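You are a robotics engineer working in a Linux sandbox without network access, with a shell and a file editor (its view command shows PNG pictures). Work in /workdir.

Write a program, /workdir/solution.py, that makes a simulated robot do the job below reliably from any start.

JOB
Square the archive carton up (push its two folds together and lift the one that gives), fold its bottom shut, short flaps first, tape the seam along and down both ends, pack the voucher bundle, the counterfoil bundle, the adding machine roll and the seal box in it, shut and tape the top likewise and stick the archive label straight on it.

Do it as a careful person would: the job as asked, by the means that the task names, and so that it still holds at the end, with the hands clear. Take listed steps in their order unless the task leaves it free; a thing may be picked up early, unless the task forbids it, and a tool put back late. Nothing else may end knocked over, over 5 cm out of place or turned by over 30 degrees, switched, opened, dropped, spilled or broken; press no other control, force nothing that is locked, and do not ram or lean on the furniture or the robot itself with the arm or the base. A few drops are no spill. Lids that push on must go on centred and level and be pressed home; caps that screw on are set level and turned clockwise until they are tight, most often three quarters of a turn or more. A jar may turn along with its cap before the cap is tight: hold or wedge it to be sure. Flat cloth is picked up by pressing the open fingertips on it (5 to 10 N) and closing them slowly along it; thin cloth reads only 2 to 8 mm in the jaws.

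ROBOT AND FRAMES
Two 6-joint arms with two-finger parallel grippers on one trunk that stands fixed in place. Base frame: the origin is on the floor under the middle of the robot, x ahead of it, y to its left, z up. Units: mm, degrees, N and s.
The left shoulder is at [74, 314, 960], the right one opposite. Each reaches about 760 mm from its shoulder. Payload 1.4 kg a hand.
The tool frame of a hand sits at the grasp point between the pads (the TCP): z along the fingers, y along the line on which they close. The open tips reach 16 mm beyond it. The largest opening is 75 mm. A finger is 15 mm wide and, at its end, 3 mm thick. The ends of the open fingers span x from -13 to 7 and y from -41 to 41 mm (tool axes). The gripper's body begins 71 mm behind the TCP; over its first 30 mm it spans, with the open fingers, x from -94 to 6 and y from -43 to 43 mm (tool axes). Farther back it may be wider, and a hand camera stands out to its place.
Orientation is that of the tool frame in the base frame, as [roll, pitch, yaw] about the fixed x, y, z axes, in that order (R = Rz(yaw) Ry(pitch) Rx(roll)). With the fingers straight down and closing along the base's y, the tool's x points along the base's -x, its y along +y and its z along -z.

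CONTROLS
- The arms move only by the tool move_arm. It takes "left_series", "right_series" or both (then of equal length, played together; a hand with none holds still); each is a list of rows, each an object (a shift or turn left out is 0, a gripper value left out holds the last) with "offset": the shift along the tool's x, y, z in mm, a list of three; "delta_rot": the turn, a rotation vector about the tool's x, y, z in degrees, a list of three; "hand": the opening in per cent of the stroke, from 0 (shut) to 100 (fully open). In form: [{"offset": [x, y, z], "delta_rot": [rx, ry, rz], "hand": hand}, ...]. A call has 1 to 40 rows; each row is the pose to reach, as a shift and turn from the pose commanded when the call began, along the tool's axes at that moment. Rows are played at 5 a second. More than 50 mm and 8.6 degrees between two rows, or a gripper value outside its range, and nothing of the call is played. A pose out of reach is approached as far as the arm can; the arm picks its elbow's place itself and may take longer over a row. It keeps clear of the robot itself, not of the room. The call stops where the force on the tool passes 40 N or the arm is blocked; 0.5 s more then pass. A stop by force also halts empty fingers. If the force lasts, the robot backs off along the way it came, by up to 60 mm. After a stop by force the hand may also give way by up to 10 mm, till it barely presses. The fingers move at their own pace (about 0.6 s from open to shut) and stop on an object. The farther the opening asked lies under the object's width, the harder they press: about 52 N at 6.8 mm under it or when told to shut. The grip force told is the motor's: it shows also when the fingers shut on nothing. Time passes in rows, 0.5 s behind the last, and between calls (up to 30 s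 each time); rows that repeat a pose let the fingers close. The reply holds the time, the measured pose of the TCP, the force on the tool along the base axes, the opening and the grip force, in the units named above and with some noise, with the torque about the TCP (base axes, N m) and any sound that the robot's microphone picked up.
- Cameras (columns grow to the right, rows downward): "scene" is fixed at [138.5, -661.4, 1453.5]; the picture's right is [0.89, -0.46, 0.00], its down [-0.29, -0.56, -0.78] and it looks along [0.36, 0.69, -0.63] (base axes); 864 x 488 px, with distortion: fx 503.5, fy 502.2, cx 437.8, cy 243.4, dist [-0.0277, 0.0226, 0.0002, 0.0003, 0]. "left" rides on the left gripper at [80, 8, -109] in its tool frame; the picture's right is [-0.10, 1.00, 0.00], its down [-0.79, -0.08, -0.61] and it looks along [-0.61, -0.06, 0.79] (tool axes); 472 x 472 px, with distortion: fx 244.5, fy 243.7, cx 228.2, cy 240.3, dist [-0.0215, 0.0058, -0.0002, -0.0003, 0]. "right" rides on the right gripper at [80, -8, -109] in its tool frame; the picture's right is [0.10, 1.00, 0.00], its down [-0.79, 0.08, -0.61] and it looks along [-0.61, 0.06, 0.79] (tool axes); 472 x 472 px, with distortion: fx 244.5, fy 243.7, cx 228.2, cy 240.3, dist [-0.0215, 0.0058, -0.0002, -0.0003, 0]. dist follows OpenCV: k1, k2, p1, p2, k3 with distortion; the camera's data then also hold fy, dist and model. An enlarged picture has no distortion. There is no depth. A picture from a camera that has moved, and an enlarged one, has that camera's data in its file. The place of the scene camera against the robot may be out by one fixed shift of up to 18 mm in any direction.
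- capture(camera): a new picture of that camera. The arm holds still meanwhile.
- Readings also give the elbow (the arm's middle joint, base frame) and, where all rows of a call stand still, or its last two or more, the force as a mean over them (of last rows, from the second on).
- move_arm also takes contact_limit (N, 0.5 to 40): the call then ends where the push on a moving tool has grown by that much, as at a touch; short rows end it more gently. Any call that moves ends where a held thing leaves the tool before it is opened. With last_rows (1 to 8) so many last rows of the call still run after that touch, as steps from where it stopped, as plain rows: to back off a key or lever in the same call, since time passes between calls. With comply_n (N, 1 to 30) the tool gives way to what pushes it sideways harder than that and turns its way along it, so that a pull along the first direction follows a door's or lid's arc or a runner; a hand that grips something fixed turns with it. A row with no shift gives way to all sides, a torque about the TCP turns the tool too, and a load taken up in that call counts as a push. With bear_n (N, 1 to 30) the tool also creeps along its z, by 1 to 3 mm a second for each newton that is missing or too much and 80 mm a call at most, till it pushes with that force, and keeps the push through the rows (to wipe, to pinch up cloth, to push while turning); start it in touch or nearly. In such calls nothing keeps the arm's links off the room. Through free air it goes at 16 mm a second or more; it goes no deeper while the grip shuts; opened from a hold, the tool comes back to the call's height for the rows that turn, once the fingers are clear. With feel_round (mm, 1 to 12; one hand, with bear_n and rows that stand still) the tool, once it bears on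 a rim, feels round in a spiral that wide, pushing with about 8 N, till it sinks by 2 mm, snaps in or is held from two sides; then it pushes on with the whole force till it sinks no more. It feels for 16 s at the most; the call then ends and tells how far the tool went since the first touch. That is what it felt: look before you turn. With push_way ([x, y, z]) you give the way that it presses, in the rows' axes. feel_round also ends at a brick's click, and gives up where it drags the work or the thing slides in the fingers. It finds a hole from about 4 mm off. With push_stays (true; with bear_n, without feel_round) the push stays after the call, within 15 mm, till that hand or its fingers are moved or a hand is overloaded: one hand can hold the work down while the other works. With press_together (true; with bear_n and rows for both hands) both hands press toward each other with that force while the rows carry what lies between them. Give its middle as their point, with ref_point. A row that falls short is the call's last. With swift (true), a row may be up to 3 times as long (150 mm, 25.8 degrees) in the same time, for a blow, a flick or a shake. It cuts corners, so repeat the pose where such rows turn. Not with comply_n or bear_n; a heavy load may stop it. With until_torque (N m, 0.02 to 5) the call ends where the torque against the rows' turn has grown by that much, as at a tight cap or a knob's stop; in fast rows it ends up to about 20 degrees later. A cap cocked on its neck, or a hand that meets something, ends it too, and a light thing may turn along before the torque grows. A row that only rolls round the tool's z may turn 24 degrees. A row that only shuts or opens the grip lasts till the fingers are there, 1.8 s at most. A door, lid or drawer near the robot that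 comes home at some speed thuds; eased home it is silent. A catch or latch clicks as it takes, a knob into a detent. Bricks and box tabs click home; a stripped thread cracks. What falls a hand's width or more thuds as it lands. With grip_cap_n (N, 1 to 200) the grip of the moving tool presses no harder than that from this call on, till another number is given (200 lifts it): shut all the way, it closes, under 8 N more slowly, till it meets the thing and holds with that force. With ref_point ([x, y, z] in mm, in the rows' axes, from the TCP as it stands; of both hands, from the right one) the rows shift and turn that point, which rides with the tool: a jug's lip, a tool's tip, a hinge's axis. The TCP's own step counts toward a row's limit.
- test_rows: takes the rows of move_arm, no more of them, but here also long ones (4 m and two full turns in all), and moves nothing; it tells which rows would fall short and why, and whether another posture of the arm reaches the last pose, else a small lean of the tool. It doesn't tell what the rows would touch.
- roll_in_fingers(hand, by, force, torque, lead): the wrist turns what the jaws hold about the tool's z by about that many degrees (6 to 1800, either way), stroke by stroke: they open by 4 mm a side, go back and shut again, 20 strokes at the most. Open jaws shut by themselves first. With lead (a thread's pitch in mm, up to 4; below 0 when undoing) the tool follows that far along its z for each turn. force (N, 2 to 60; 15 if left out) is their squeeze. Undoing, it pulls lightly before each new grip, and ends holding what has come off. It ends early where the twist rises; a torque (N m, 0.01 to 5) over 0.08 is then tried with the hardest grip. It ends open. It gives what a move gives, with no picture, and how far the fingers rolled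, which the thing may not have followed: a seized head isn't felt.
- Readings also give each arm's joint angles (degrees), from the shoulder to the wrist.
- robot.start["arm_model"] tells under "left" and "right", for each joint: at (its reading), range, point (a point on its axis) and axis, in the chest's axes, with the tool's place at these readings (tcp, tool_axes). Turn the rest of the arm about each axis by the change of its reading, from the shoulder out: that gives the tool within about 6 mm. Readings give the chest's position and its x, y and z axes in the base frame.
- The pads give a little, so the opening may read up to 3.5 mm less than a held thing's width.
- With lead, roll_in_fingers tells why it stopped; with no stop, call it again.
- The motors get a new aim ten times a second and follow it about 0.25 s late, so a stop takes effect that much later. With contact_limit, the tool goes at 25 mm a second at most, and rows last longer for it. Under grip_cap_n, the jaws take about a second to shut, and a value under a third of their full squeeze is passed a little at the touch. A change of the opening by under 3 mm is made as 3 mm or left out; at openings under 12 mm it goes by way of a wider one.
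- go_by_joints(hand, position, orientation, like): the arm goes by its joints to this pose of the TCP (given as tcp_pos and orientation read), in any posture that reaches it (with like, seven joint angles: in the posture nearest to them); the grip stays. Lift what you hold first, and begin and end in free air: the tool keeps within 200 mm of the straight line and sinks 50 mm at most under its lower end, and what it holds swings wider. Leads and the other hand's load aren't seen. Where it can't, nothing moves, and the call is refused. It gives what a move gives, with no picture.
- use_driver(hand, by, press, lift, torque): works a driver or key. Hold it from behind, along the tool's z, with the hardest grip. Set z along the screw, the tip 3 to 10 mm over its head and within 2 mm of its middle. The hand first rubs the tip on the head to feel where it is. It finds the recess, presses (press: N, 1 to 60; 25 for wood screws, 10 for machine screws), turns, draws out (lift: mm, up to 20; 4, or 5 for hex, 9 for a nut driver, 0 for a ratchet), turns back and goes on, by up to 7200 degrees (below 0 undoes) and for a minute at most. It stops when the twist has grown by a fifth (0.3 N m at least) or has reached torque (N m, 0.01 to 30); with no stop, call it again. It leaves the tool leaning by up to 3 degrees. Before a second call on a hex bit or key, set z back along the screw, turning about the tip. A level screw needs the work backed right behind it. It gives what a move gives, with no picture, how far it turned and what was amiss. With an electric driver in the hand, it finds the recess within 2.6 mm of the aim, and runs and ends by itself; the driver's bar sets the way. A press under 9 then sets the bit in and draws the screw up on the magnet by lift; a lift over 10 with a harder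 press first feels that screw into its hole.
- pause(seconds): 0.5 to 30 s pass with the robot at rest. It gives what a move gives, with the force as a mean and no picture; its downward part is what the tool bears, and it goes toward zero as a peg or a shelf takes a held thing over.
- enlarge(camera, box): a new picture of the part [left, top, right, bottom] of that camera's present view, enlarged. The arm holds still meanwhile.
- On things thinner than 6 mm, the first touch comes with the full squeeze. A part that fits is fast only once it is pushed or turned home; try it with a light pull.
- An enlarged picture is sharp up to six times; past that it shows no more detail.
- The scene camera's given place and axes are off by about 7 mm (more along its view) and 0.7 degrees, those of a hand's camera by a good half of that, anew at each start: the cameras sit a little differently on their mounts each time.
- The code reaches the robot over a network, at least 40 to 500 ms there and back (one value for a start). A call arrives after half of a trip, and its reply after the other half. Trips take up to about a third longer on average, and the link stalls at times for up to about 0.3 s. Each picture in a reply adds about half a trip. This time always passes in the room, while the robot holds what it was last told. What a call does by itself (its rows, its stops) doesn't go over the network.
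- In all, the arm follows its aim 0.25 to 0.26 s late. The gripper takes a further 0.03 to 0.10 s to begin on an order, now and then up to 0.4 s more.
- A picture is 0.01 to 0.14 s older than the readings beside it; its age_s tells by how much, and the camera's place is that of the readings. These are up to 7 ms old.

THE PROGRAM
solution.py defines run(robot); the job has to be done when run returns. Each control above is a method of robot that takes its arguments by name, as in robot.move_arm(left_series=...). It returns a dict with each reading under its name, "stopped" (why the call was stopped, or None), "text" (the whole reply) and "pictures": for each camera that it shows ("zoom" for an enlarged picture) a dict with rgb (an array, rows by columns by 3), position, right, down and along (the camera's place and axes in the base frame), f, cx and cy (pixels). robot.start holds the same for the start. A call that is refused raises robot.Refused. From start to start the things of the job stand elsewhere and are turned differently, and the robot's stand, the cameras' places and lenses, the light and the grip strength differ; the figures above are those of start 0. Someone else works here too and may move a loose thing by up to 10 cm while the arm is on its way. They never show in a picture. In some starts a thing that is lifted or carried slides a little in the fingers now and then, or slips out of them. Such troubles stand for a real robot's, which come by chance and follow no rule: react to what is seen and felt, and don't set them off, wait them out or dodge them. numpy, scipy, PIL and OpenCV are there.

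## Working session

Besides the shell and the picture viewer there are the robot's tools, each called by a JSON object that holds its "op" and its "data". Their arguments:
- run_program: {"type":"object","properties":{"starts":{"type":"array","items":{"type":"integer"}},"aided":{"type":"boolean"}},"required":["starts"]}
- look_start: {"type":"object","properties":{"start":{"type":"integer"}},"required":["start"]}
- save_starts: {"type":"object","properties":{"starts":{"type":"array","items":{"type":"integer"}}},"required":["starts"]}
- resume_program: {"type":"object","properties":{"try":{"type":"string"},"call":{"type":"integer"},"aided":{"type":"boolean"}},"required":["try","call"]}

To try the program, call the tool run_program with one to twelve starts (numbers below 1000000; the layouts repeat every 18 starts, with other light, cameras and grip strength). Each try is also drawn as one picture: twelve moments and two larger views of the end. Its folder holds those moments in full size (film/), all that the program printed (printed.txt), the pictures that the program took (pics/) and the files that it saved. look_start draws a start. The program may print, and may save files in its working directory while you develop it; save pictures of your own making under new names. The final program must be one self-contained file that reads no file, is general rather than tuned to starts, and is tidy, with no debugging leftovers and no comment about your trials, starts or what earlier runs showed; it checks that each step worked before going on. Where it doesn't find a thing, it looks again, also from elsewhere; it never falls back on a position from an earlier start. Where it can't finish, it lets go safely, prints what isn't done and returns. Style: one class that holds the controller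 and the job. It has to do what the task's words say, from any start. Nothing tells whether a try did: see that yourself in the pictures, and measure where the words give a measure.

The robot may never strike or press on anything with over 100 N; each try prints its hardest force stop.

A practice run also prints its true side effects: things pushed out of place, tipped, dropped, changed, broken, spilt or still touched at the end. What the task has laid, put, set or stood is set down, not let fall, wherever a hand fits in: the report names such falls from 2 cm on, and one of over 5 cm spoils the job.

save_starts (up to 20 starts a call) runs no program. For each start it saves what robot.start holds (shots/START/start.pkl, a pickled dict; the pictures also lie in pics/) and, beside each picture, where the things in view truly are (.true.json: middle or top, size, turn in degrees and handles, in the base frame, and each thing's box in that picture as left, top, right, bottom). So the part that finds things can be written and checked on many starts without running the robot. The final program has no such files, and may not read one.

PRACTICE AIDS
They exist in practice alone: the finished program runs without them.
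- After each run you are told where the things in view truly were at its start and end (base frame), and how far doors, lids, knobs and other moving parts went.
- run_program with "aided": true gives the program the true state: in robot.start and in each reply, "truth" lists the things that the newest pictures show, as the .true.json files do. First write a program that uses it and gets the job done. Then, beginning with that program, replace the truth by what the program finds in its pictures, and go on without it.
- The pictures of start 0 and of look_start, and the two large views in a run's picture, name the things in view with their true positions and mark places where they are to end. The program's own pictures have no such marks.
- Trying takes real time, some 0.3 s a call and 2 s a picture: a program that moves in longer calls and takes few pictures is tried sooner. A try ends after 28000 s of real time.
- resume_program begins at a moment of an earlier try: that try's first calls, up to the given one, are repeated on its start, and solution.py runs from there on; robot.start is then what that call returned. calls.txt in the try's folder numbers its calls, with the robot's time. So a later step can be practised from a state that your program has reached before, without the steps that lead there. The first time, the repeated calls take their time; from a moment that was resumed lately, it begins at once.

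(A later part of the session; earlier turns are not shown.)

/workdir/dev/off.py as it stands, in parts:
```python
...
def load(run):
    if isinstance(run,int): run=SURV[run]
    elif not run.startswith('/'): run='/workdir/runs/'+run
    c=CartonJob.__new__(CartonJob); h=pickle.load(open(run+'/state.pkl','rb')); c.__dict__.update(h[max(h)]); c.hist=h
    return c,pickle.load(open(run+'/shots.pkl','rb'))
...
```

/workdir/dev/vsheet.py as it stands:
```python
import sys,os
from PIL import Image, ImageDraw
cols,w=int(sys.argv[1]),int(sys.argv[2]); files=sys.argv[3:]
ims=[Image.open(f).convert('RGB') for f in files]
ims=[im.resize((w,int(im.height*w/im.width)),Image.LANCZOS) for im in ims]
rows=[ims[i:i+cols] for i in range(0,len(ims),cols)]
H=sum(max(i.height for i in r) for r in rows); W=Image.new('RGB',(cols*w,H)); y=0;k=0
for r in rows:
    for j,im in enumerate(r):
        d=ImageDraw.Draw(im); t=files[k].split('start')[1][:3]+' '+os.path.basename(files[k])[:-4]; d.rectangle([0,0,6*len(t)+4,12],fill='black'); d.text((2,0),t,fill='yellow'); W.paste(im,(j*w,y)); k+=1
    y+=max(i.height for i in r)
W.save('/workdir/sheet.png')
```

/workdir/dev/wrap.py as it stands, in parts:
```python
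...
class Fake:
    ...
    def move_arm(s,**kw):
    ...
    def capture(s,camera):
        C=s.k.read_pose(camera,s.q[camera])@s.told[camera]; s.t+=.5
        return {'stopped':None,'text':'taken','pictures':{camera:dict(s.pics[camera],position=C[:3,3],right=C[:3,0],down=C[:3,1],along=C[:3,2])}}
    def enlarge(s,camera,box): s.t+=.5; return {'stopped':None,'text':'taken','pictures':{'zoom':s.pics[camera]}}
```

```bash
cd /workdir; sed -n 421,760p solution.py
```

```text
        tool = np.vstack([FINGER + spread, FINGER - spread, PALM, arm.load.balls])
        tool[:, :3] = apply(links[-1] @ arm.tool, tool[:, :3])
        _, shoulder, elbow, wrist, knuckle, _ = map(apply, links, arm.points)
        housing = elbow + 50 * cross(unit(wrist - elbow), links[2][:3, :3] @ arm.axes[2])
        balls = np.vstack([tool, [*knuckle, 40], [*knuckle - 40 * links[4][:3, :3] @ arm.axes[4], 38],
                           np.c_[np.linspace(housing, wrist, 6), [74, 72, 60, 50, 44, 42]],
                           np.c_[np.linspace(shoulder, elbow, 5), [48, 48, 46, 52, 70]]])
        return balls + (*arm.base, 0)

    def add_obstacle(self, name, p, points):
        """Keep clear of the box, square to the pose p, that holds these points of its frame."""
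        low, high = np.min(points, axis=0), np.max(points, axis=0)
        self.obstacles[name] = (p @ frame(*(low + high) / 2), (high - low) / 2)

    def clearance(self, balls, others=None, names=None):
        """The least room between these balls and the obstacles, or those named, or other balls."""
        room = 999
        for centre, half in map(self.obstacles.get, self.obstacles if names is None else names):
            outside = abs((balls[:, :3] - centre[:3, 3]) @ centre[:3, :3]) - half
            distance = np.linalg.norm(np.maximum(outside, 0), axis=1) + np.minimum(outside.max(1), 0)
            room = min(room, (distance - balls[:, 3]).min())
        if others is not None:
            room = min(room, (cdist(balls[:, :3], others[:, :3]) - balls[:, 3:] - others[:, 3]).min())
        return room

    # ------------------------------------------------------------------ motion

    def call(self, control, **arguments):
        reply = getattr(self.robot, control)(**arguments)
        self.note(reply)
        if reply['stopped']:
            for hand in HANDS:
                self.adopt(hand)
                if f'({hand} hand): the held thing left' in reply['stopped']:
                    self.release(hand)
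            raise RuntimeError(reply['stopped'])
        return reply

    def note(self, reply):
        self.heard += str(reply.get('heard', ''))
        for hand, arm in self.arms.items():
            if hand + '_tcp_pos' in reply:
                arm.q = np.array(reply[hand + '_joint angles'])[[0, 1, 3, 4, 5, 6]]
                arm.opening, arm.force = reply[hand + '_opening'], vec(*reply[hand + '_wrist_force'])

    def where(self, hand):
        return self.true_pose(hand, self.arms[hand].q)

    def goal(self, hand):
        return self.true_pose(hand, self.arms[hand].goal_q)

    def held_up(self, hand):
        return self.where(hand)[2, 3] - self.goal(hand)[2, 3]

    def adopt(self, hand):
        """Take the measured pose as the commanded one, as the robot does at a stop."""
        arm = self.arms[hand]
        arm.goal_q, arm.command, arm.exact = arm.q.copy(), self.read_pose(hand, arm.q), False
        arm.push, arm.trim, arm.next_trim = np.zeros(3), np.zeros(6), np.zeros(6)

    def release(self, hand):
        """Note that what the hand held now lies beneath it."""
        arm, (x, y, _) = self.arms[hand], self.where(hand)[:3, 3]
        if arm.load.name in GOODS:
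            board, half = self.obstacles['goods board']
            height = BOARD if (abs(apply(inverse(board), (x, y, 0))) < half)[:2].all() else DESK
            self.places[arm.load.name] = pose(self.places[arm.load.name][:3, :3], (x, y, height))
        arm.load = NO_LOAD

    def anchor(self, hand):
        """In free air, give an absolute command, so that the commanded pose is known exactly."""
        arm = self.arms[hand]
        command = self.command(hand, arm.goal_q, np.zeros(3), np.zeros(6))
        angles = Rotation.from_matrix(command[:3, :3]).as_euler('xyz', degrees=True)
        try:
            self.call('go_by_joints', hand=hand, position=command[:3, 3].tolist(), orientation=angles.tolist(),
                      like=np.insert(arm.goal_q, 2, 0).tolist())
        except self.robot.Refused:
            return
        arm.command, arm.exact = command, True
        arm.push, arm.trim, arm.next_trim = np.zeros(3), np.zeros(6), np.zeros(6)

    def command(self, hand, q, push, trim):
        """The pose to command so that the soft arm, at q, carries its load and pushes with this force."""
        load = self.arms[hand].load
        torque = push @ self.jacobian(hand, q, load.contact)[1][:3]
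        if load.weight:
            torque += load.weight * self.jacobian(hand, q, load.middle)[1][2]
        return self.read_pose(hand, q + GIVE * torque + trim)

    def firm(self, hand, normal=None):
        """With the next move, make up for the arm's lag, except along the normal of what it touches."""
        arm = self.arms[hand]
        lag = arm.goal_q - arm.q
        if normal is not None:
            slope = normal @ self.jacobian(hand, arm.q, arm.load.contact)[1][:3]
            lag = lag - GIVE * slope * (slope @ lag) / (slope @ (GIVE * slope))
        most = GIVE * (8, 8, 8, 2, 2, 2)
        arm.next_trim = np.clip(arm.trim + .8 * lag, -most, most)

    def plan(self, ways, speed, spin, least):
        """The joint angles of each row along straight lines through the hands' waypoints."""
        count = max(map(len, ways.values()))
        ways = {hand: [self.goal(hand)] + way + way[-1:] * (count - len(way)) for hand, way in ways.items()}
        rows = {hand: [self.arms[hand].goal_q] for hand in ways}
        for i in range(count):
            length = max((apart(*way[i:i + 2]) * 5 / (speed, spin)).max() for way in ways.values())
            steps = max(least, int(np.ceil(length - 1e-3)))
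            for (hand, way), j in itertools.product(ways.items(), range(steps)):
                target = blend(way[i], way[i + 1], (j + 1) / steps)
                q, miss = self.inverse_kinematics(hand, target, rows[hand][-1])
                if (miss > (10, 35)).any():
                    raise RuntimeError(f'the {hand} hand cannot reach {target[:3, 3].round()}')
                rows[hand].append(q)
        return rows

    def move(self, left=None, right=None, speed=200, spin=40, least=1, **options):
        """Move the hands along straight lines through true poses, one or a list of them for each."""
        ways = {hand: way if isinstance(way, list) else [way]
                for hand, way in zip(HANDS, (left, right)) if way is not None}
        self.play(self.plan(ways, speed, spin, least), **options)

    def play(self, rows, push=None, opening=None, hold=0, **options):
        """Play rows of joint angles. A hand's push (N) grows evenly on the way and stays after it."""
        states = {}
        for hand, angles in rows.items():
            arm = self.arms[hand]
            force = (push or {}).get(hand, arm.push)
            if not np.any(force) and np.any(arm.push):
                arm.next_trim = np.zeros(6)
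            states[hand] = np.c_[angles, np.linspace(np.r_[arm.push, arm.trim], np.r_[force, arm.next_trim],
                                                     len(angles))]
        steps = [both(lambda hand: (None, self.arms[hand].command))]
        for i in range(1, len(angles)):
            for parts in itertools.count(1):
                new = [{hand: (state, self.command(hand, *np.split(state, (6, 9))))
                        for hand, state in ((h, s[i - 1] + (s[i] - s[i - 1]) * t) for h, s in states.items())}
                       for t in np.linspace(0, 1, parts + 1)[1:]]
                if parts > 8 or all((apart(a[hand][1], b[hand][1]) < (49, 8.4)).all()
                                    for a, b in zip(steps[-1:] + new, new) for hand in rows):
                    break
            steps += new
        steps = steps[1:] + steps[-1:] * hold
        for chunk in np.array_split(steps, -(-len(steps) // 40)):
            series = {hand + '_series': [self.row(hand, step[hand][1], opening) for step in chunk] for hand in rows}
            self.call('move_arm', **series, **options)
            for hand in rows:
                arm = self.arms[hand]
                (arm.goal_q, arm.push, arm.trim), arm.command = np.split(chunk[-1][hand][0], (6, 9)), chunk[-1][hand][1]

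    def row(self, hand, command, opening):
        change = inverse(self.arms[hand].command) @ command
        row = {'offset': change[:3, 3].tolist(), 'delta_rot': rotvec(change[:3, :3]).tolist()}
        if opening and hand in opening:
            row['hand'] = float(np.clip(opening[hand] / .75, 0, 100))
        return row

    def grip(self, hand, opening, cap=200):
        """Open the fingers to so many mm, or shut them with a force of cap at most."""
        arm = self.arms[hand]
        self.call('move_arm', grip_cap_n=cap, **{hand + '_series': [self.row(hand, arm.command, {hand: opening})]})
        return arm.opening

    def route(self, hand, start, end, opening, others):
        """Postures that lead from start to end, clear of the obstacles and of other balls."""
        arm, ends = self.arms[hand], (start, end)
        rooms = [self.clearance(self.balls(hand, q, opening), others) for q in ends]

        def clear(way):
            return all(self.clearance(self.balls(hand, q, opening), others)
                       >= min(18, *(room - 1 + abs(q - e).max() / 2 for room, e in zip(rooms, ends)))
                       for a, b in zip(way, way[1:]) for q in np.linspace(a, b, int(abs(b - a).max() / 3) + 2)[1:])

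        def detours():
            yield []
            for d in (40, 80, 130, 190):
                up, back = ([self.inverse_kinematics(hand, away(self.true_pose(hand, q)), q)[0] for q in ends]
                            for away in (lambda p: shifted(p, -.2 * d, 0, d), lambda p: backed(p, .6 * d)))
                yield from (up[:1], up[1:], up, [back[0], up[1]], [up[0], back[1]], back)
            random = np.random.default_rng(0)
            for _ in range(300):
                spread = random.uniform(.3, 1.5) * vec(15, 25, 25, 25, 20, 15)
                yield [np.clip(random.normal(q, spread), arm.limits[0] + 3, arm.limits[1] - 3) for q in ends]

        for via in detours():
            if clear([start, *via, end]):
                return np.array([start, *via, end])
        raise RuntimeError(f'the {hand} hand finds no free way')

    def travel(self, left=None, right=None, opening=None):
        """Go through free air to a pose or a posture for each hand; an idle hand makes room."""
        ends = {hand: end if np.ndim(end) == 1 else self.posture(hand, end)[0]
                for hand, end in zip(HANDS, (left, right)) if end is not None}
        for hand, arm in self.arms.items():
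            if hand not in ends and not (arm.push.any() or arm.load.name) and abs(arm.goal_q - PARKED).max() > 10:
                ends[hand] = PARKED
        widths = both(lambda hand: max(self.arms[hand].opening, (opening or {}).get(hand, 0)))
        now = both(lambda hand: self.arms[hand].goal_q)

        def leg(hands, postures):
            still = self.balls(OTHER[hands[0]], postures[OTHER[hands[0]]]) if len(hands) == 1 else None
            ways = {hand: self.route(hand, postures[hand], ends[hand], widths[hand], still) for hand in hands}
            turns = {hand: np.r_[0, np.cumsum(abs(np.diff(ways[hand], axis=0)).max(1) + 1e-6)] for hand in hands}
            count = int(max(turn[-1] for turn in turns.values()) / 7) + 3
            return {hand: np.array([np.interp(np.linspace(0, turn[-1], count), turn, joint)
                                    for joint in ways[hand].T]).T for hand, turn in turns.items()}

        legs = [leg(list(ends), now)]
        if len(ends) == 2:
            rooms = [self.room_between(*pair) for pair in zip(*map(legs[0].get, HANDS))]
            if min(rooms) < min(15, rooms[0] - 2, rooms[-1] - 2):
                first = max(HANDS, key=lambda hand: self.room_between(**{**now, hand: ends[hand]}))
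                legs = [leg([first], now), leg([OTHER[first]], {**now, first: ends[first]})]
        for hand in ends:
            self.arms[hand].next_trim = np.zeros(6)
        for rows in legs:
            self.play(rows, opening=opening, push=FREE)
        for hand in ends:
            if not self.arms[hand].exact and self.clearance(self.balls(hand, ends[hand])) > 12:
                self.anchor(hand)

    def room_between(self, left, right):
        a, b = self.balls('left', left), self.balls('right', right)
        return (cdist(a[:, :3], b[:, :3]) - a[:, 3:] - b[:, 3]).min()

    # ------------------------------------------------------------------ pictures

    def read_picture(self, camera, picture):
        u, _, vt = np.linalg.svd(np.c_[picture['right'], picture['down'], picture['along']])
        lens = np.array([[picture['f'], 0, picture['cx']], [0, picture.get('fy', picture['f']), picture['cy']],
                         [0, 0, 1]])
        shot = SimpleNamespace(camera=camera, rgb=np.ascontiguousarray(picture['rgb']), lens=lens,
                               dist=vec(*picture.get('dist', [0] * 5)), told=pose(u @ vt, picture['position']),
                               q=both(lambda hand: self.arms[hand].q), free=None,
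                               opening=both(lambda hand: self.arms[hand].opening))
        if camera != 'scene':
            shot.told = inverse(self.read_pose(camera, shot.q[camera])) @ shot.told
        self.place_picture(shot)
        return shot

    def camera_pose(self, shot):
        if shot.camera == 'scene':
            return shot.told @ self.scene.mount
        return self.true_pose(shot.camera, shot.q[shot.camera]) @ shot.told @ self.arms[shot.camera].mount

    def place_picture(self, shot):
        """Work out the camera's true pose, and which pixels the arms leave free."""
        shot.pose, free = self.camera_pose(shot), np.ones(shot.rgb.shape[:2], np.uint8)
        if shot.camera != 'scene':
            tool = self.true_pose(shot.camera, shot.q[shot.camera])
            finger = np.array([(9, -3, 18), (-5, -3, 18), (9, 6, 18), (-5, 6, 18), (9, -3, -60), (9, 30, -60),
                               (-96, -3, -55), (-96, 24, -55)]) + (0, shot.opening[shot.camera] / 2, 0)
            body = list(itertools.product((-96, 9), (-53, 53), (-58, -135)))
            for part in (finger, finger * (1, -1, 1), body):
                outline = cv2.convexHull(project(shot, apply(tool, part)).round().astype(np.int32))
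                cv2.fillConvexPoly(free, outline, 0)
        for hand in HANDS:
            balls = self.balls(hand, shot.q[hand], shot.opening[hand])
            if hand == shot.camera:
                balls = balls[2 * len(FINGER) + len(PALM) + len(self.arms[hand].load.balls):]
            for ball in balls:
                sight = ball[:3] - shot.pose[:3, 3]
                if sight @ shot.pose[:3, 2] > .5 * np.linalg.norm(sight) > .6 * ball[3]:
                    axes = facing(sight, shot.pose[:3, 0] + .01)[:, :2].T * (1.15 * ball[3] + 4)
                    rim = ball[:3] + np.c_[cos(np.arange(0, 360, 30)), sin(np.arange(0, 360, 30))] @ axes
                    cv2.fillConvexPoly(free, np.clip(project(shot, rim), -9000, 9000).round().astype(np.int32), 0)
        shot.free = cv2.erode(free, np.ones((5, 5)), borderValue=0)

    def capture(self, hand):
        return self.read_picture(hand, self.call('capture', camera=hand)['pictures'][hand])

    def enlarge(self, centre, radius):
        """Pictures of a place by the scene camera: one, or none if it does not see the place."""
        shot = self.scene.shot
        self.place_picture(shot)
        size, pixel = shot.rgb.shape[1::-1], project(shot, centre)
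        half = shot.lens[0, 0] * radius / np.linalg.norm(shot.pose[:3, 3] - centre)
        low, high = np.clip([pixel - half, pixel + half], 0, size).astype(int)
        if min(high - low) < max(20, half / 2):
            return []
        reply = self.call('enlarge', camera='scene', box=[*low.tolist(), *high.tolist()])
        return [self.read_picture('scene', reply['pictures']['zoom'])]

    def survey(self):
        """Pictures of the desk from many postures, taken well above anything that stands on it."""
        self.add_obstacle('deck', frame(), ((-150, -500, 600), (150, 500, 890)))
        self.add_obstacle('desk', frame(), ((250, -1000, 600), (1200, 1000, DESK + 100)))
        self.add_obstacle('leaflet', LEAFLET, ((-360, -170, 45), (360, 170, 65)))
        shots = []
        for i, q in enumerate(SURVEY):
            self.travel(vec(*q), vec(*q), SHUT)
            shots += [self.capture(hand) for hand in HANDS]
            if i in (3, 5):
                shots += self.enlarge(vec(740, -70, 880), 300) + self.enlarge(vec(470, -90, 770), 520)
        return shots


    # ------------------------------------------------------------------ calibration

    @staticmethod
    def features(shot, plane, size):
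        """Features of a plane in a picture: their places on it, their rays and their descriptors."""
        step = 1.2
        grey = cv2.cvtColor(shot.rgb, cv2.COLOR_RGB2GRAY).astype(np.float32)
        view, free = (rectify(shot, image, plane, size, step) for image in (grey, shot.free))
        free = cv2.erode(free, np.ones((9, 9)))
        if free.sum() < 3000:
            return None
        view = 255 * np.clip(view / np.percentile(view[free > 0], 98), 0, 1) ** .8
        sift = cv2.SIFT_create(1500, contrastThreshold=.02, enable_precise_upscale=True)
        points, descriptors = sift.detectAndCompute(view.astype(np.uint8), free)
        if len(points) < 20:
            return None
        places = np.array([point.pt for point in points]) * step
        local = apply(inverse(shot.pose) @ plane, np.c_[places, np.zeros(len(places))])
        return SimpleNamespace(places=places, rays=unit(local),
                               descriptors=np.sqrt(descriptors / descriptors.sum(1, keepdims=True)))

    def match(self, shots, plane, size, reach, flat):
        """Rows (picture, ray, other picture, ray) for features that lie within reach of each other on a plane."""
        found, rows = [self.features(shot, plane, size) for shot in shots], []
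        for (i, a), (j, b) in itertools.combinations(enumerate(found), 2):
            if a is None or b is None or shots[i].camera == shots[j].camera == 'scene':
                continue
            likeness = a.descriptors @ b.descriptors.T * (cdist(a.places, b.places) < reach)
            best, (second, first) = likeness.argmax(1), np.sort(likeness, axis=1)[:, -2:].T
            good = (likeness.argmax(0)[best] == np.arange(len(best))) & (first > .88) & (1 - first < .7 * (1 - second))
            if flat and good.sum() >= 12:
                inliers = cv2.findHomography(a.places[good], b.places[best[good]], cv2.RANSAC, 2.5)[1]
                good[good] = inliers.ravel() > 0
            if good.sum() >= (12 if flat else 3):
                ends = [np.c_[np.full(good.sum(), k), rays] for k, rays in ((i, a.rays[good]), (j, b.rays[best[good]]))]
                rows.append(np.hstack(ends[::-1] if shots[j].camera == 'scene' else ends)[:30])
        return np.vstack(rows + [np.zeros((0, 8))])

    @staticmethod
    def bundle(shots, leaflet, on_leaflet, on_desk, scales):
        """The cameras' poses and the leaflet's plane that explain the matches best, whatever the arms read."""
        def unpack(x):
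            cameras = np.array([shot.pose @ nudge(six) for shot, six in zip(shots, x[3:].reshape(-1, 6))])
```

```bash
cd /workdir; cp solution.py final_106.py; cat > solution.py <<'E'
import numpy as np
def run(robot):
    s = robot.start
    print({k: s[k] for k in s if k.startswith('right') or k == 'time'})
    r = robot.capture(camera='right')
    for t in r.get('truth', []):
        if 'label' in str(t.get('name', t)): print(t)
    robot.enlarge(camera='right', box=[150, 110, 330, 290])
    robot.capture(camera='scene')
    robot.capture(camera='left')
E
sed -n 1,200p dev/wrap.py | head -120
```

```text
"""dev wrapper: logging, truth, saved pictures, resume"""
import sys,os,pickle,copy,time,traceback
sys.path.insert(0,'/workdir/dev')
from job import *
from PIL import Image
np.set_printoptions(suppress=True,linewidth=170,precision=1)
class Dev(CartonJob):
    heard=''
    def __init__(s,robot,resume=None):
        s.n=0; s.t=0; s.truth={}; s.logf=open('log.txt','w'); s.shots=[]; s.finds=[]; s.hist={}; s.t0=time.time()
        if resume:
            d=pickle.load(open(f'/workdir/runs/{resume[0]}/state.pkl','rb'))
            s.__dict__.update(d[resume[1]]); s.hist={k:v for k,v in d.items() if k<=resume[1]}; s.robot=robot; s.note(robot.start)
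        else: super().__init__(robot)
    def log(s,*a): print(f'[{s.n} t={s.t:.0f} w={time.time()-s.t0:.0f}]',*a,file=s.logf,flush=True)
    def mark(s,tag=''):
        s.hist[s.n]=copy.deepcopy({k:v for k,v in s.__dict__.items() if k not in('robot','logf','hist','shots','t0','finds','latest')}); s.log('MARK',tag)
        pickle.dump(s.hist,open('state.pkl','wb'))
    def close(s):
        s.mark('END'); pickle.dump(s.shots,open('shots.pkl','wb')); pickle.dump(s.finds,open('finds.pkl','wb'))
    def note(s,r):
        super().note(r); s.t=r.get('time',s.t)
        for t in r.get('truth') or []: s.truth[t['name'].replace('archive carton ','')]=dict(t,n=s.n)
    def call(s,name,**kw):
        s.n+=1
        try: r=super().call(name,**kw)
        except RuntimeError as e: s.log('STOP',name,str(e)[:200]); s.status(); raise
        except Exception as e: s.n-=1; s.log('REFUSED',name,e); raise
        extra=[l for l in r['text'].split('\n') if not l.startswith(('left_','right_','time','chest','left joints','right joints','taken')) and 'times; it has' not in l and not l.startswith('stops so far')]
        if r['stopped'] or extra: s.log(name,'STOP' if r['stopped'] else '',extra or r['stopped'])
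        return r
    def read_picture(s,camera,picture):
        p=super().read_picture(camera,picture); p.n=s.n; p.truth=copy.deepcopy(s.truth); s.shots.append(p); return p
    def status(s,tag='',hs=HANDS):
        for h in ([hs] if isinstance(hs,str) else hs):
            a=s.arms[h]; s.log(tag,h[0],'p',s.where(h)[:3,3],'lag',s.goal(h)[:3,3]-s.where(h)[:3,3],round(apart(s.goal(h),s.where(h))[1],1),'F',a.force,'op',a.opening)
    def angles(s,tag=''):
        t=s.truth.get('archive carton',{})
        s.log(tag,'carton',t.get('centre'),t.get('yaw'),t.get('tilt'),t.get('n'),' '.join(k.replace(' flap','').replace(' bottom','B').replace(' top','T').replace(' wall','W')+'=%d'%v['now']+('' if v['n']==s.n else '?') for k,v in sorted(s.truth.items()) if 'now' in v and 'drawer' not in k))
    def find(s,name,options,*a,**k):
        i=super().find(name,options,*a,**k); p=s.places[name]
        t=s.truth.get({'carton':'archive carton','label':'archive label','gun':'red tape gun'}.get(name,name))
        if t:
            c=vec(*t['centre']); y=t['yaw']
            if name=='carton' and p[2,3]<760 and 'back wall' in s.truth:
                b=s.truth['back wall']; t=dict(t,n=b['n']); c=vec(*b['centre'])+p[:3,1]*150
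            if name=='carton' and 790<c[2]<890: c=min((c+rot(z=y+k*90)@vec(76,0,0) for k in (1,3)),key=lambda v:np.linalg.norm((v-p[:3,3])[:2]))
            if name=='gun': p=p@frame(-141,51)
            s.log('FOUND',name,i,p[:3,3],round(yaw_of(p),1),'err',(p[:3,3]-c)[:2],round((yaw_of(p)-y+45)%90-45,1),'age',s.n-t['n'])
        if name=='carton': s.angles()
        return i
    def search(s,shots,options,turn):
        r=super().search(shots,options,turn); s.log('score %.2f'%r[0],r[1],'from guess',apart(r[2],options[r[1]][1]))
        s.finds.append((s.n,[h.n for h in shots],options,turn,r)); return r
    def let_go(s):
        s.log('TROUBLE',traceback.format_exc().strip().split('\n')[-1][:200],[(x.name,x.lineno) for x in traceback.extract_tb(sys.exc_info()[2])[1:4]]); super().let_go()
    def take_label(s,d):
        super().take_label(d); h=s.places['label in hand']; s.log('HELD',h[:3,3],h[:3,0]*100)
    def tape_marks(s):
        r=super().tape_marks(); s.log('TAPE',np.fmax.reduce(r)*100); return r
    def locate(s,*a,**k):
        r=super().locate(*a,**k); s.top=max(getattr(s,'top',0),r[1]); return r
    def gun_in_hand(s,before):
        s.top=0; g=super().gun_in_hand(before); d=GUN_GRASP@g@inverse(before)@inverse(GUN_GRASP); s.grasp_now=GUN_GRASP@before@inverse(g)
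        s.log('SLIDE roller',d[:3,3],'turn',rotvec(d[:3,:3])[1].round(),'score %.2f'%s.top); return g
    def move(s,*a,**k):
        f=sys._getframe(1)
        while f.f_code.co_name in('press','approach','roll','dab','lift'): f=f.f_back
        try: super().move(*a,**k)
        finally:
            hs=[h for i,h in enumerate(HANDS) if k.get(h) is not None or len(a)>i and a[i] is not None]
            s.log(f'{f.f_code.co_name}:{f.f_lineno}',*[f"{h[0]} p{s.where(h)[:3,3].round()} lag{(s.goal(h)[:3,3]-s.where(h)[:3,3]).round()} F{s.arms[h].force.round()} o{s.arms[h].opening:.0f} d{apart(s.arms[h].command,s.read_pose(h,s.arms[h].q))[0]:.0f}" for h in hs],
                  *(['R',(inverse(s.places['carton']@frame(z=LID))@s.where('right')@inverse(getattr(s,'grasp_now',GUN_GRASP)))[:3,3].round()] if f.f_code.co_name=='lay_tape' and hs==['right'] else []))
            if f.f_code.co_name not in('lay_tape','grasp','stow','take_gun','put_back','stick_label','take_label'): s.angles('   ')
    def travel(s,*a,**k):
        t=s.t; q0=both(lambda h:s.arms[h].q)
        try: super().travel(*a,**k)
        finally: s.log('travel',sys._getframe(1).f_code.co_name,'%.0fs'%(s.t-t),*[f"{h[0]} p{s.where(h)[:3,3].round()} q{s.arms[h].q.round()} dq{abs(s.arms[h].goal_q-s.arms[h].q).max():.0f}" for h in HANDS if abs(q0[h]-s.arms[h].q).max()>1])
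    def pack_good(s,name): s.mark(name); super().pack_good(name)
    def take_gun(s): s.mark('take_gun'); super().take_gun()
    def go(s,first=None,last=None):
        steps=s.steps(); names=[f.__name__ for _,f in steps]; done=[]
        try:
            for n,f in steps[names.index(first) if first else 0:names.index(last)+1 if last else None]:
                s.mark(f.__name__); f(); done.append(f.__name__)
            s.travel(PARKED,PARKED)
        except Exception as e:
            s.log('FAIL',traceback.format_exc()); print('FAIL in',f.__name__,repr(e)[:150])
        finally: s.close()
class Fake:
    """dry run: perfect arms, blank pictures"""
    class Refused(Exception): pass
    def __init__(s,start=16):
        s.start=pickle.load(open(f'/workdir/shots/{start}/start.pkl','rb')); s.pics=s.start['pictures']; s.k=CartonJob(s); s.t=0
        s.q=both(lambda h:s.k.arms[h].q); s.op=both(lambda h:75.); s.cmd=both(lambda h:s.k.arms[h].command)
        s.told=both(lambda h:s.k.read_picture(h,s.pics[h]).told)
        for a in s.k.arms.values(): a.flex=0
    def rep(s):
        r={'stopped':None,'text':'time','time':s.t,'pictures':{}}
        for h in HANDS: r.update({h+'_tcp_pos':0,h+'_joint angles':np.insert(s.q[h],2,0),h+'_wrist_force':[0,0,0],h+'_opening':s.op[h]})
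        return r
    def move_arm(s,**kw):
        for h in HANDS:
            if h+'_series' in kw:
                prev=M0=s.cmd[h]; n=len(kw[h+'_series']); assert n<=40
                for row in kw[h+'_series']:
                    cur=M0@pose(rot(*row['delta_rot']),row['offset']); g=apart(prev,cur); prev=cur; assert g[0]<=50 and g[1]<=8.6,g
                    s.q[h]=s.k.inverse_kinematics(h,cur,s.q[h])[0]; s.op[h]=row.get('hand',s.op[h]/.75)*.75
                s.cmd[h]=cur
        s.t+=n/5+.8
        return s.rep()
    def go_by_joints(s,hand,position,orientation,like):
        s.cmd[hand]=pose(Rotation.from_euler('xyz',orientation,degrees=True).as_matrix(),position); return s.rep()
    def pause(s,seconds): s.t+=seconds; return s.rep()
    def capture(s,camera):
        C=s.k.read_pose(camera,s.q[camera])@s.told[camera]; s.t+=.5
        return {'stopped':None,'text':'taken','pictures':{camera:dict(s.pics[camera],position=C[:3,3],right=C[:3,0],down=C[:3,1],along=C[:3,2])}}
    def enlarge(s,camera,box): s.t+=.5; return {'stopped':None,'text':'taken','pictures':{'zoom':s.pics[camera]}}
```

{"op": "resume_program", "data": {"try": "106_start197", "call": 437, "aided": true}}

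```text
start 197: the program ran to its end; ended at 754 s after 4 calls; force stops 1, the hardest at 40 N; side effects: none; picture: runs/107_start197/film.png
truly, at the start (base frame, mm): archive carton middle [447.0, 141.0, 752.0], turned -70.0 degrees; voucher bundle middle [389.0, 392.0, 776.0], turned -87.0 degrees; archive carton inside top [409.0, 128.0, 828.0], turned -70.0 degrees; counterfoil bundle middle [587.0, 401.0, 774.0], turned -87.0 degrees; adding machine roll middle [486.0, 441.0, 781.0], turned -87.0 degrees; seal box middle [490.0, 353.0, 777.0], turned -87.0 degrees; archive label middle [402.0, -287.0, 837.0], turned -89.0 degrees; archive carton front bottom flap middle [368.0, 113.0, 752.0], turned to 0.0 degrees (shut 90.0, open 0.0); archive carton back bottom flap middle [418.0, -28.0, 761.0], turned to 0.0 degrees (shut 90.0, open 0.0); archive carton left bottom flap middle [360.0, 147.0, 758.0], turned to 0.0 degrees (shut 90.0, open 0.0); archive carton left wall middle [435.0, 174.0, 758.0], turned to 2.0 degrees (shut 90.0, open 0.0); archive carton back wall middle [497.0, 0.0, 761.0], turned to 178.0 degrees (shut 90.0, open 0.0); goods board middle [491.0, 397.0, 764.0], turned -87.0 degrees; archive carton left top flap middle [510.0, 201.0, 758.0], turned to 0.0 degrees (shut 90.0, open 0.0); archive carton front top flap middle [526.0, 169.0, 752.0], turned to 0.0 degrees (shut 90.0, open 0.0); archive carton back top flap middle [576.0, 28.0, 761.0], turned to 0.0 degrees (shut 90.0, open 0.0)
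truly, at the end (base frame, mm): archive carton middle [539.0, -28.0, 797.0], turned -90.0 degrees; archive label middle [402.0, -287.0, 837.0], turned -89.0 degrees; label feeder middle [428.0, -286.0, 799.0], turned -89.0 degrees; tape board middle [485.0, -355.0, 764.0], turned -89.0 degrees; red tape gun middle [551.0, -354.0, 791.0], turned -90.0 degrees; goods board middle [491.0, 397.0, 764.0], turned -87.0 degrees; archive carton back wall middle [385.0, -35.0, 797.0], turned to 92.6 degrees (shut 90.0, open 0.0); archive carton back top flap middle [423.0, -35.0, 843.0], turned to 90.3 degrees (shut 90.0, open 0.0); archive carton front top flap middle [501.0, -28.0, 843.0], turned to 90.3 degrees (shut 90.0, open 0.0); archive carton left wall middle [462.0, 80.0, 797.0], turned to 87.4 degrees (shut 90.0, open 0.0); archive carton left top flap middle [464.0, 42.0, 839.0], turned to 90.0 degrees (shut 90.0, open 0.0); stationery drawer middle [464.0, 100.0, 637.0], slid to 0.0 (shut 0.0, open 270.0)
truly, parts that move: archive carton front bottom flap turns from 90 (shut) to 0 (open) degrees: 0 at the start, 0 to 90.4 on the way, 90 at the end; archive carton back bottom flap turns from 90 (shut) to 0 (open) degrees: 0 at the start, -6.9 to 90.4 on the way, 90 at the end; archive carton left bottom flap turns from 90 (shut) to 0 (open) degrees: 0 at the start, 0 to 164.8 on the way, 89.7 at the end; archive carton left wall turns from 90 (shut) to 0 (open) degrees: 2 at the start, 2 to 135 on the way, 87.4 at the end; archive carton back wall turns from 90 (shut) to 0 (open) degrees: 178 at the start, 45 to 178 on the way, 92.6 at the end; archive carton left top flap turns from 90 (shut) to 0 (open) degrees: 0 at the start, 0 to 107.1 on the way, 90 at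 the end; archive carton front top flap turns from 90 (shut) to 0 (open) degrees: 0 at the start, -6.8 to 90.3 on the way, 90.3 at the end; archive carton back top flap turns from 90 (shut) to 0 (open) degrees: 0 at the start, -0.5 to 90.3 on the way, 90.3 at the end
{'time': 753.6, 'right_tcp_pos': [343.0, -292.2, 844.1], 'right_orientation': [133.6, -3.2, 88.1], 'right_wrist_force': [-0.2, -0.3, -1.4], 'right_wrist_torque': [0.0, 0.01, 0.04], 'right_opening': 22.1, 'right_finger_force': 0.2, 'right_joint angles': [-13.5, -9.5, 0.0, 170.6, -26.6, 79.4, 84.3], 'right_elbow': [37.0, -294.1, 1220.0], "right joints allow a turn about the tool's z of": [30.0, -220.0]}
{'name': 'archive label', 'centre': [402.0, -287.0, 837.0], 'size': [76.0, 114.0, 0.0], 'yaw': -89.0, 'tilt': 0, 'foot_top_z': [836.0, 838.0]}
{'name': 'label feeder', 'centre': [428.0, -286.0, 799.0], 'size': [120.0, 118.0, 75.0], 'yaw': -89.0, 'tilt': 0, 'foot_top_z': [762.0, 837.0]}
```

```bash
cd /workdir; ls runs/107_start197/pics | tail; python dev/vsheet.py 2 800 $(ls runs/107_start197/pics/*.png | tail -4); sed -n '/def attempt/,/def change/p' final_106.py | head -70; python - <<'E'
import pickle
s=pickle.load(open('/workdir/shots/16/start.pkl','rb')); print(s['arm_model']['right']['range'])
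E
```

```text
485_right.json
485_right.png
486_zoom.json
486_zoom.png
487_scene.json
487_scene.png
488_left.json
488_left.png
    def attempt(self, action, *arguments):
        """Do an action, and tell whether it went through; if not, let go."""
        try:
            action(*arguments)
            return True
        except (RuntimeError, self.robot.Refused) as trouble:
            print(f'Trouble: {trouble}')
            self.let_go()
            return False

    def persist(self, action, *arguments):
        """Try an action till it goes through, four times at most."""
        if not any(self.attempt(action, *arguments) for _ in range(3)):
            action(*arguments)

    def let_go(self):
        """Stop pushing, open the fingers unless they carry something, and draw back and up from what they touch."""
        busy = [hand for hand, arm in self.arms.items()
                if arm.push.any() or arm.load.name or self.clearance(self.balls(hand, arm.q)) < 15]
        for hand in busy:
            arm = self.arms[hand]
            with suppress(RuntimeError, self.robot.Refused):
                self.move(**{hand: self.where(hand)}, push=FREE, least=3)
                if arm.opening > 1 and not arm.load.name:
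                    self.grip(hand, arm.opening + 12)
                away = shifted(backed(self.where(hand), 25), z=25)
                self.move(**{hand: [away, shifted(away, -10, 0, 40)]}, speed=80)

    def change(self, action, shape, height, place='carton'):
[[-148.0, 173.0], [-88.0, 118.0], [0.0, 0.0], [2.0, 175.0], [-88.0, 88.0], [2.0, 178.0], [-118.0, 118.0]]
```

View /workdir/sheet.png

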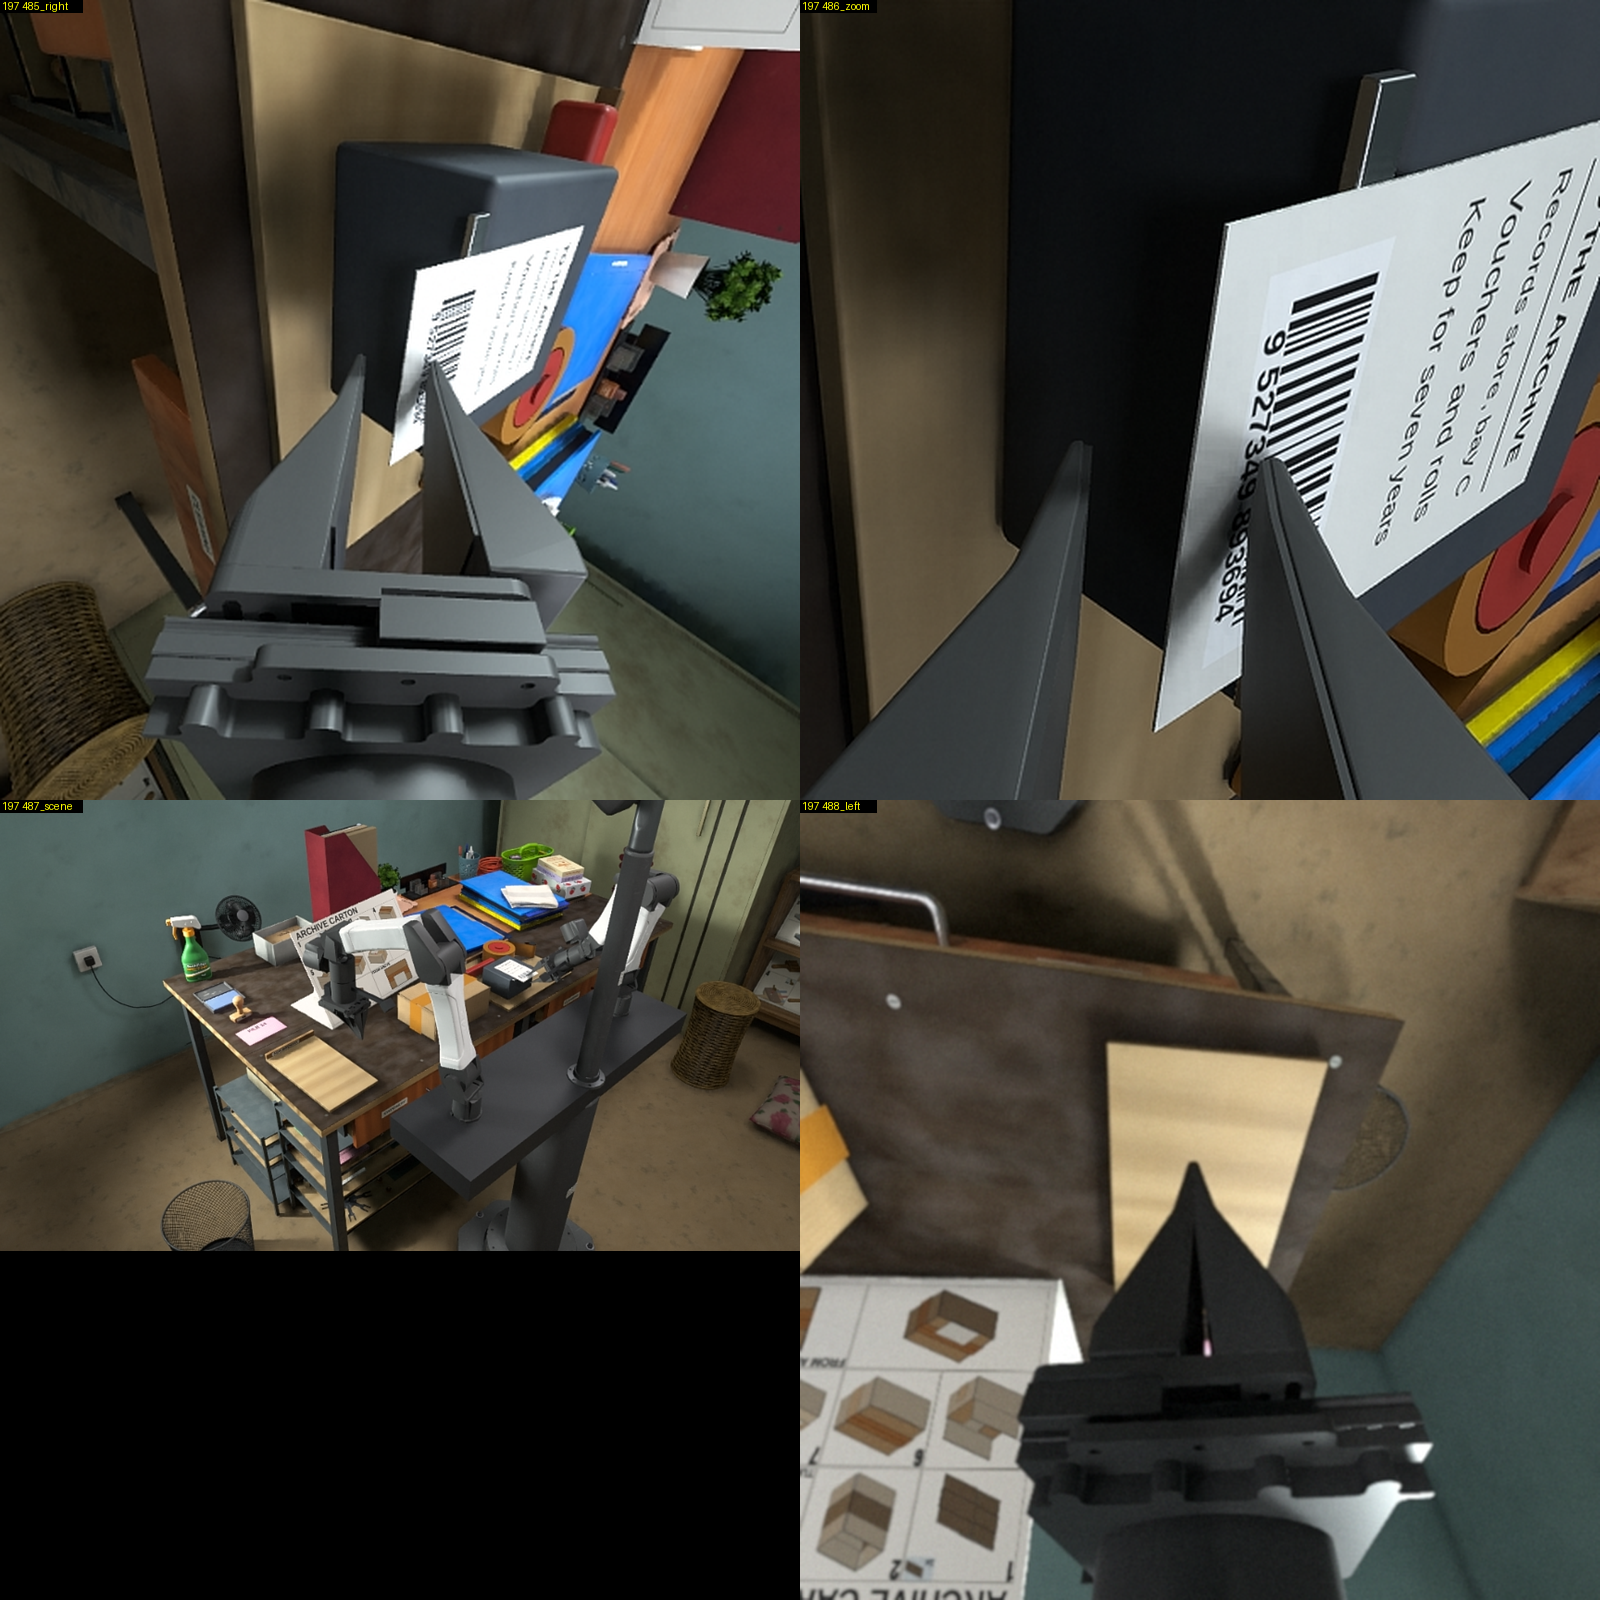

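```bash
cd /workdir; cat > solution.py <<'E'
import numpy as np
def run(robot):
    def go(o):
        r = robot.move_arm(right_series=[{'offset': o}] * 2)
        print(o, r['stopped'], r['right_tcp_pos'], r['right_wrist_force'], r['right_joint angles'][3], r.get('heard'))
    for i in range(7): go([0, 0, 2])
    robot.enlarge(camera='right', box=[150, 110, 330, 290])
    go([0, 0, -20]); go([0, 0, -30])
    r = robot.move_arm(right_series=[{'offset': [0, 0, z]} for z in (10, 20, 30, 40, 48)])
    print(r['stopped'], r['right_tcp_pos'], r['right_wrist_force'])
    go([0, 0, -20]); go([0, 0, -28])
    r = robot.move_arm(right_series=[{'offset': [0, 0, z]} for z in (10, 20, 30, 33, 36, 39, 42, 45, 48)])
    print(r['stopped'], r['right_tcp_pos'], r['right_wrist_force'])
E
```

```text
(no output)
```

{"op": "resume_program", "data": {"try": "106_start197", "call": 437}}

```text
start 197: the program ran to its end; ended at 769 s after 14 calls; force stops 2, the hardest at 40 N; side effects: none; picture: runs/108_start197/film.png
truly, at the start (base frame, mm): archive carton middle [447.0, 141.0, 752.0], turned -70.0 degrees; voucher bundle middle [389.0, 392.0, 776.0], turned -87.0 degrees; archive carton inside top [409.0, 128.0, 828.0], turned -70.0 degrees; counterfoil bundle middle [587.0, 401.0, 774.0], turned -87.0 degrees; adding machine roll middle [486.0, 441.0, 781.0], turned -87.0 degrees; seal box middle [490.0, 353.0, 777.0], turned -87.0 degrees; archive label middle [402.0, -287.0, 837.0], turned -89.0 degrees; archive carton front bottom flap middle [368.0, 113.0, 752.0], turned to 0.0 degrees (shut 90.0, open 0.0); archive carton back bottom flap middle [418.0, -28.0, 761.0], turned to 0.0 degrees (shut 90.0, open 0.0); archive carton left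 bottom flap middle [360.0, 147.0, 758.0], turned to 0.0 degrees (shut 90.0, open 0.0); archive carton left wall middle [435.0, 174.0, 758.0], turned to 2.0 degrees (shut 90.0, open 0.0); archive carton back wall middle [497.0, 0.0, 761.0], turned to 178.0 degrees (shut 90.0, open 0.0); goods board middle [491.0, 397.0, 764.0], turned -87.0 degrees; archive carton left top flap middle [510.0, 201.0, 758.0], turned to 0.0 degrees (shut 90.0, open 0.0); archive carton front top flap middle [526.0, 169.0, 752.0], turned to 0.0 degrees (shut 90.0, open 0.0); archive carton back top flap middle [576.0, 28.0, 761.0], turned to 0.0 degrees (shut 90.0, open 0.0)
truly, at the end (base frame, mm): archive carton middle [539.0, -28.0, 797.0], turned -90.0 degrees; archive label middle [402.0, -287.0, 837.0], turned -89.0 degrees; label feeder middle [428.0, -286.0, 799.0], turned -89.0 degrees; tape board middle [485.0, -355.0, 764.0], turned -89.0 degrees; red tape gun middle [551.0, -354.0, 791.0], turned -90.0 degrees; goods board middle [491.0, 397.0, 764.0], turned -87.0 degrees; archive carton back wall middle [385.0, -35.0, 797.0], turned to 92.6 degrees (shut 90.0, open 0.0); archive carton back top flap middle [423.0, -35.0, 843.0], turned to 90.3 degrees (shut 90.0, open 0.0); archive carton front top flap middle [501.0, -28.0, 843.0], turned to 90.3 degrees (shut 90.0, open 0.0); archive carton left wall middle [462.0, 80.0, 797.0], turned to 87.4 degrees (shut 90.0, open 0.0); archive carton left top flap middle [464.0, 42.0, 839.0], turned to 90.0 degrees (shut 90.0, open 0.0); stationery drawer middle [464.0, 100.0, 637.0], slid to 0.0 (shut 0.0, open 270.0)
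truly, parts that move: archive carton front bottom flap turns from 90 (shut) to 0 (open) degrees: 0 at the start, 0 to 0 on the way, 0 at the end; archive carton back bottom flap turns from 90 (shut) to 0 (open) degrees: 0 at the start, 0 to 0 on the way, 0 at the end; archive carton left bottom flap turns from 90 (shut) to 0 (open) degrees: 0 at the start, 0 to 0 on the way, 0 at the end; archive carton left wall turns from 90 (shut) to 0 (open) degrees: 2 at the start, 2 to 87.4 on the way, 87.4 at the end; archive carton back wall turns from 90 (shut) to 0 (open) degrees: 178 at the start, 92.6 to 178 on the way, 92.6 at the end; archive carton left top flap turns from 90 (shut) to 0 (open) degrees: 0 at the start, 0 to 90 on the way, 90 at the end; archive carton front top flap turns from 90 (shut) to 0 (open) degrees: 0 at the start, 0 to 90.3 on the way, 90.3 at the end; archive carton back top flap turns from 90 (shut) to 0 (open) degrees: 0 at the start, 0 to 90.3 on the way, 90.3 at the end
[0, 0, 2] None [343.9, -292.5, 844.1] [-0.6, -0.3, 1.8] 170.6 None
[0, 0, 2] None [346.3, -291.8, 843.8] [-1.3, -0.8, 1.3] 170.6 None
[0, 0, 2] None [349.7, -292.5, 843.9] [-1.3, 0.1, 1.1] 170.2 None
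[0, 0, 2] None [351.0, -292.7, 843.6] [-0.5, 0.5, 0.7] 170.1 None
[0, 0, 2] None [353.3, -292.4, 843.6] [-1.4, 0.1, 1.1] 169.9 None
[0, 0, 2] None [355.7, -292.2, 843.2] [-0.5, 0.0, 1.0] 169.8 None
[0, 0, 2] None [358.5, -292.6, 843.2] [-0.9, -1.3, 1.4] 169.5 None
[0, 0, -20] None [339.6, -292.2, 849.8] [1.2, 0.4, -0.6] 170.6 None
[0, 0, -30] None [318.3, -291.6, 872.0] [-0.4, -1.1, 0.5] 171.1 None
stopped in row 5 (right hand): the force on the tool passed its limit at 40 N (the readings are from after the stop); the commanded pose is now the measured one [345.4, -291.4, 844.4] [-0.5, -0.3, 0.0]
[0, 0, -20] None [332.2, -291.3, 856.8] [0.7, 0.8, 0.4] 171.9 None
[0, 0, -28] None [310.3, -290.9, 875.7] [0.7, -1.3, 0.7] 172.1 None
None [342.7, -290.7, 843.8] [-0.4, -0.3, 1.8]
```

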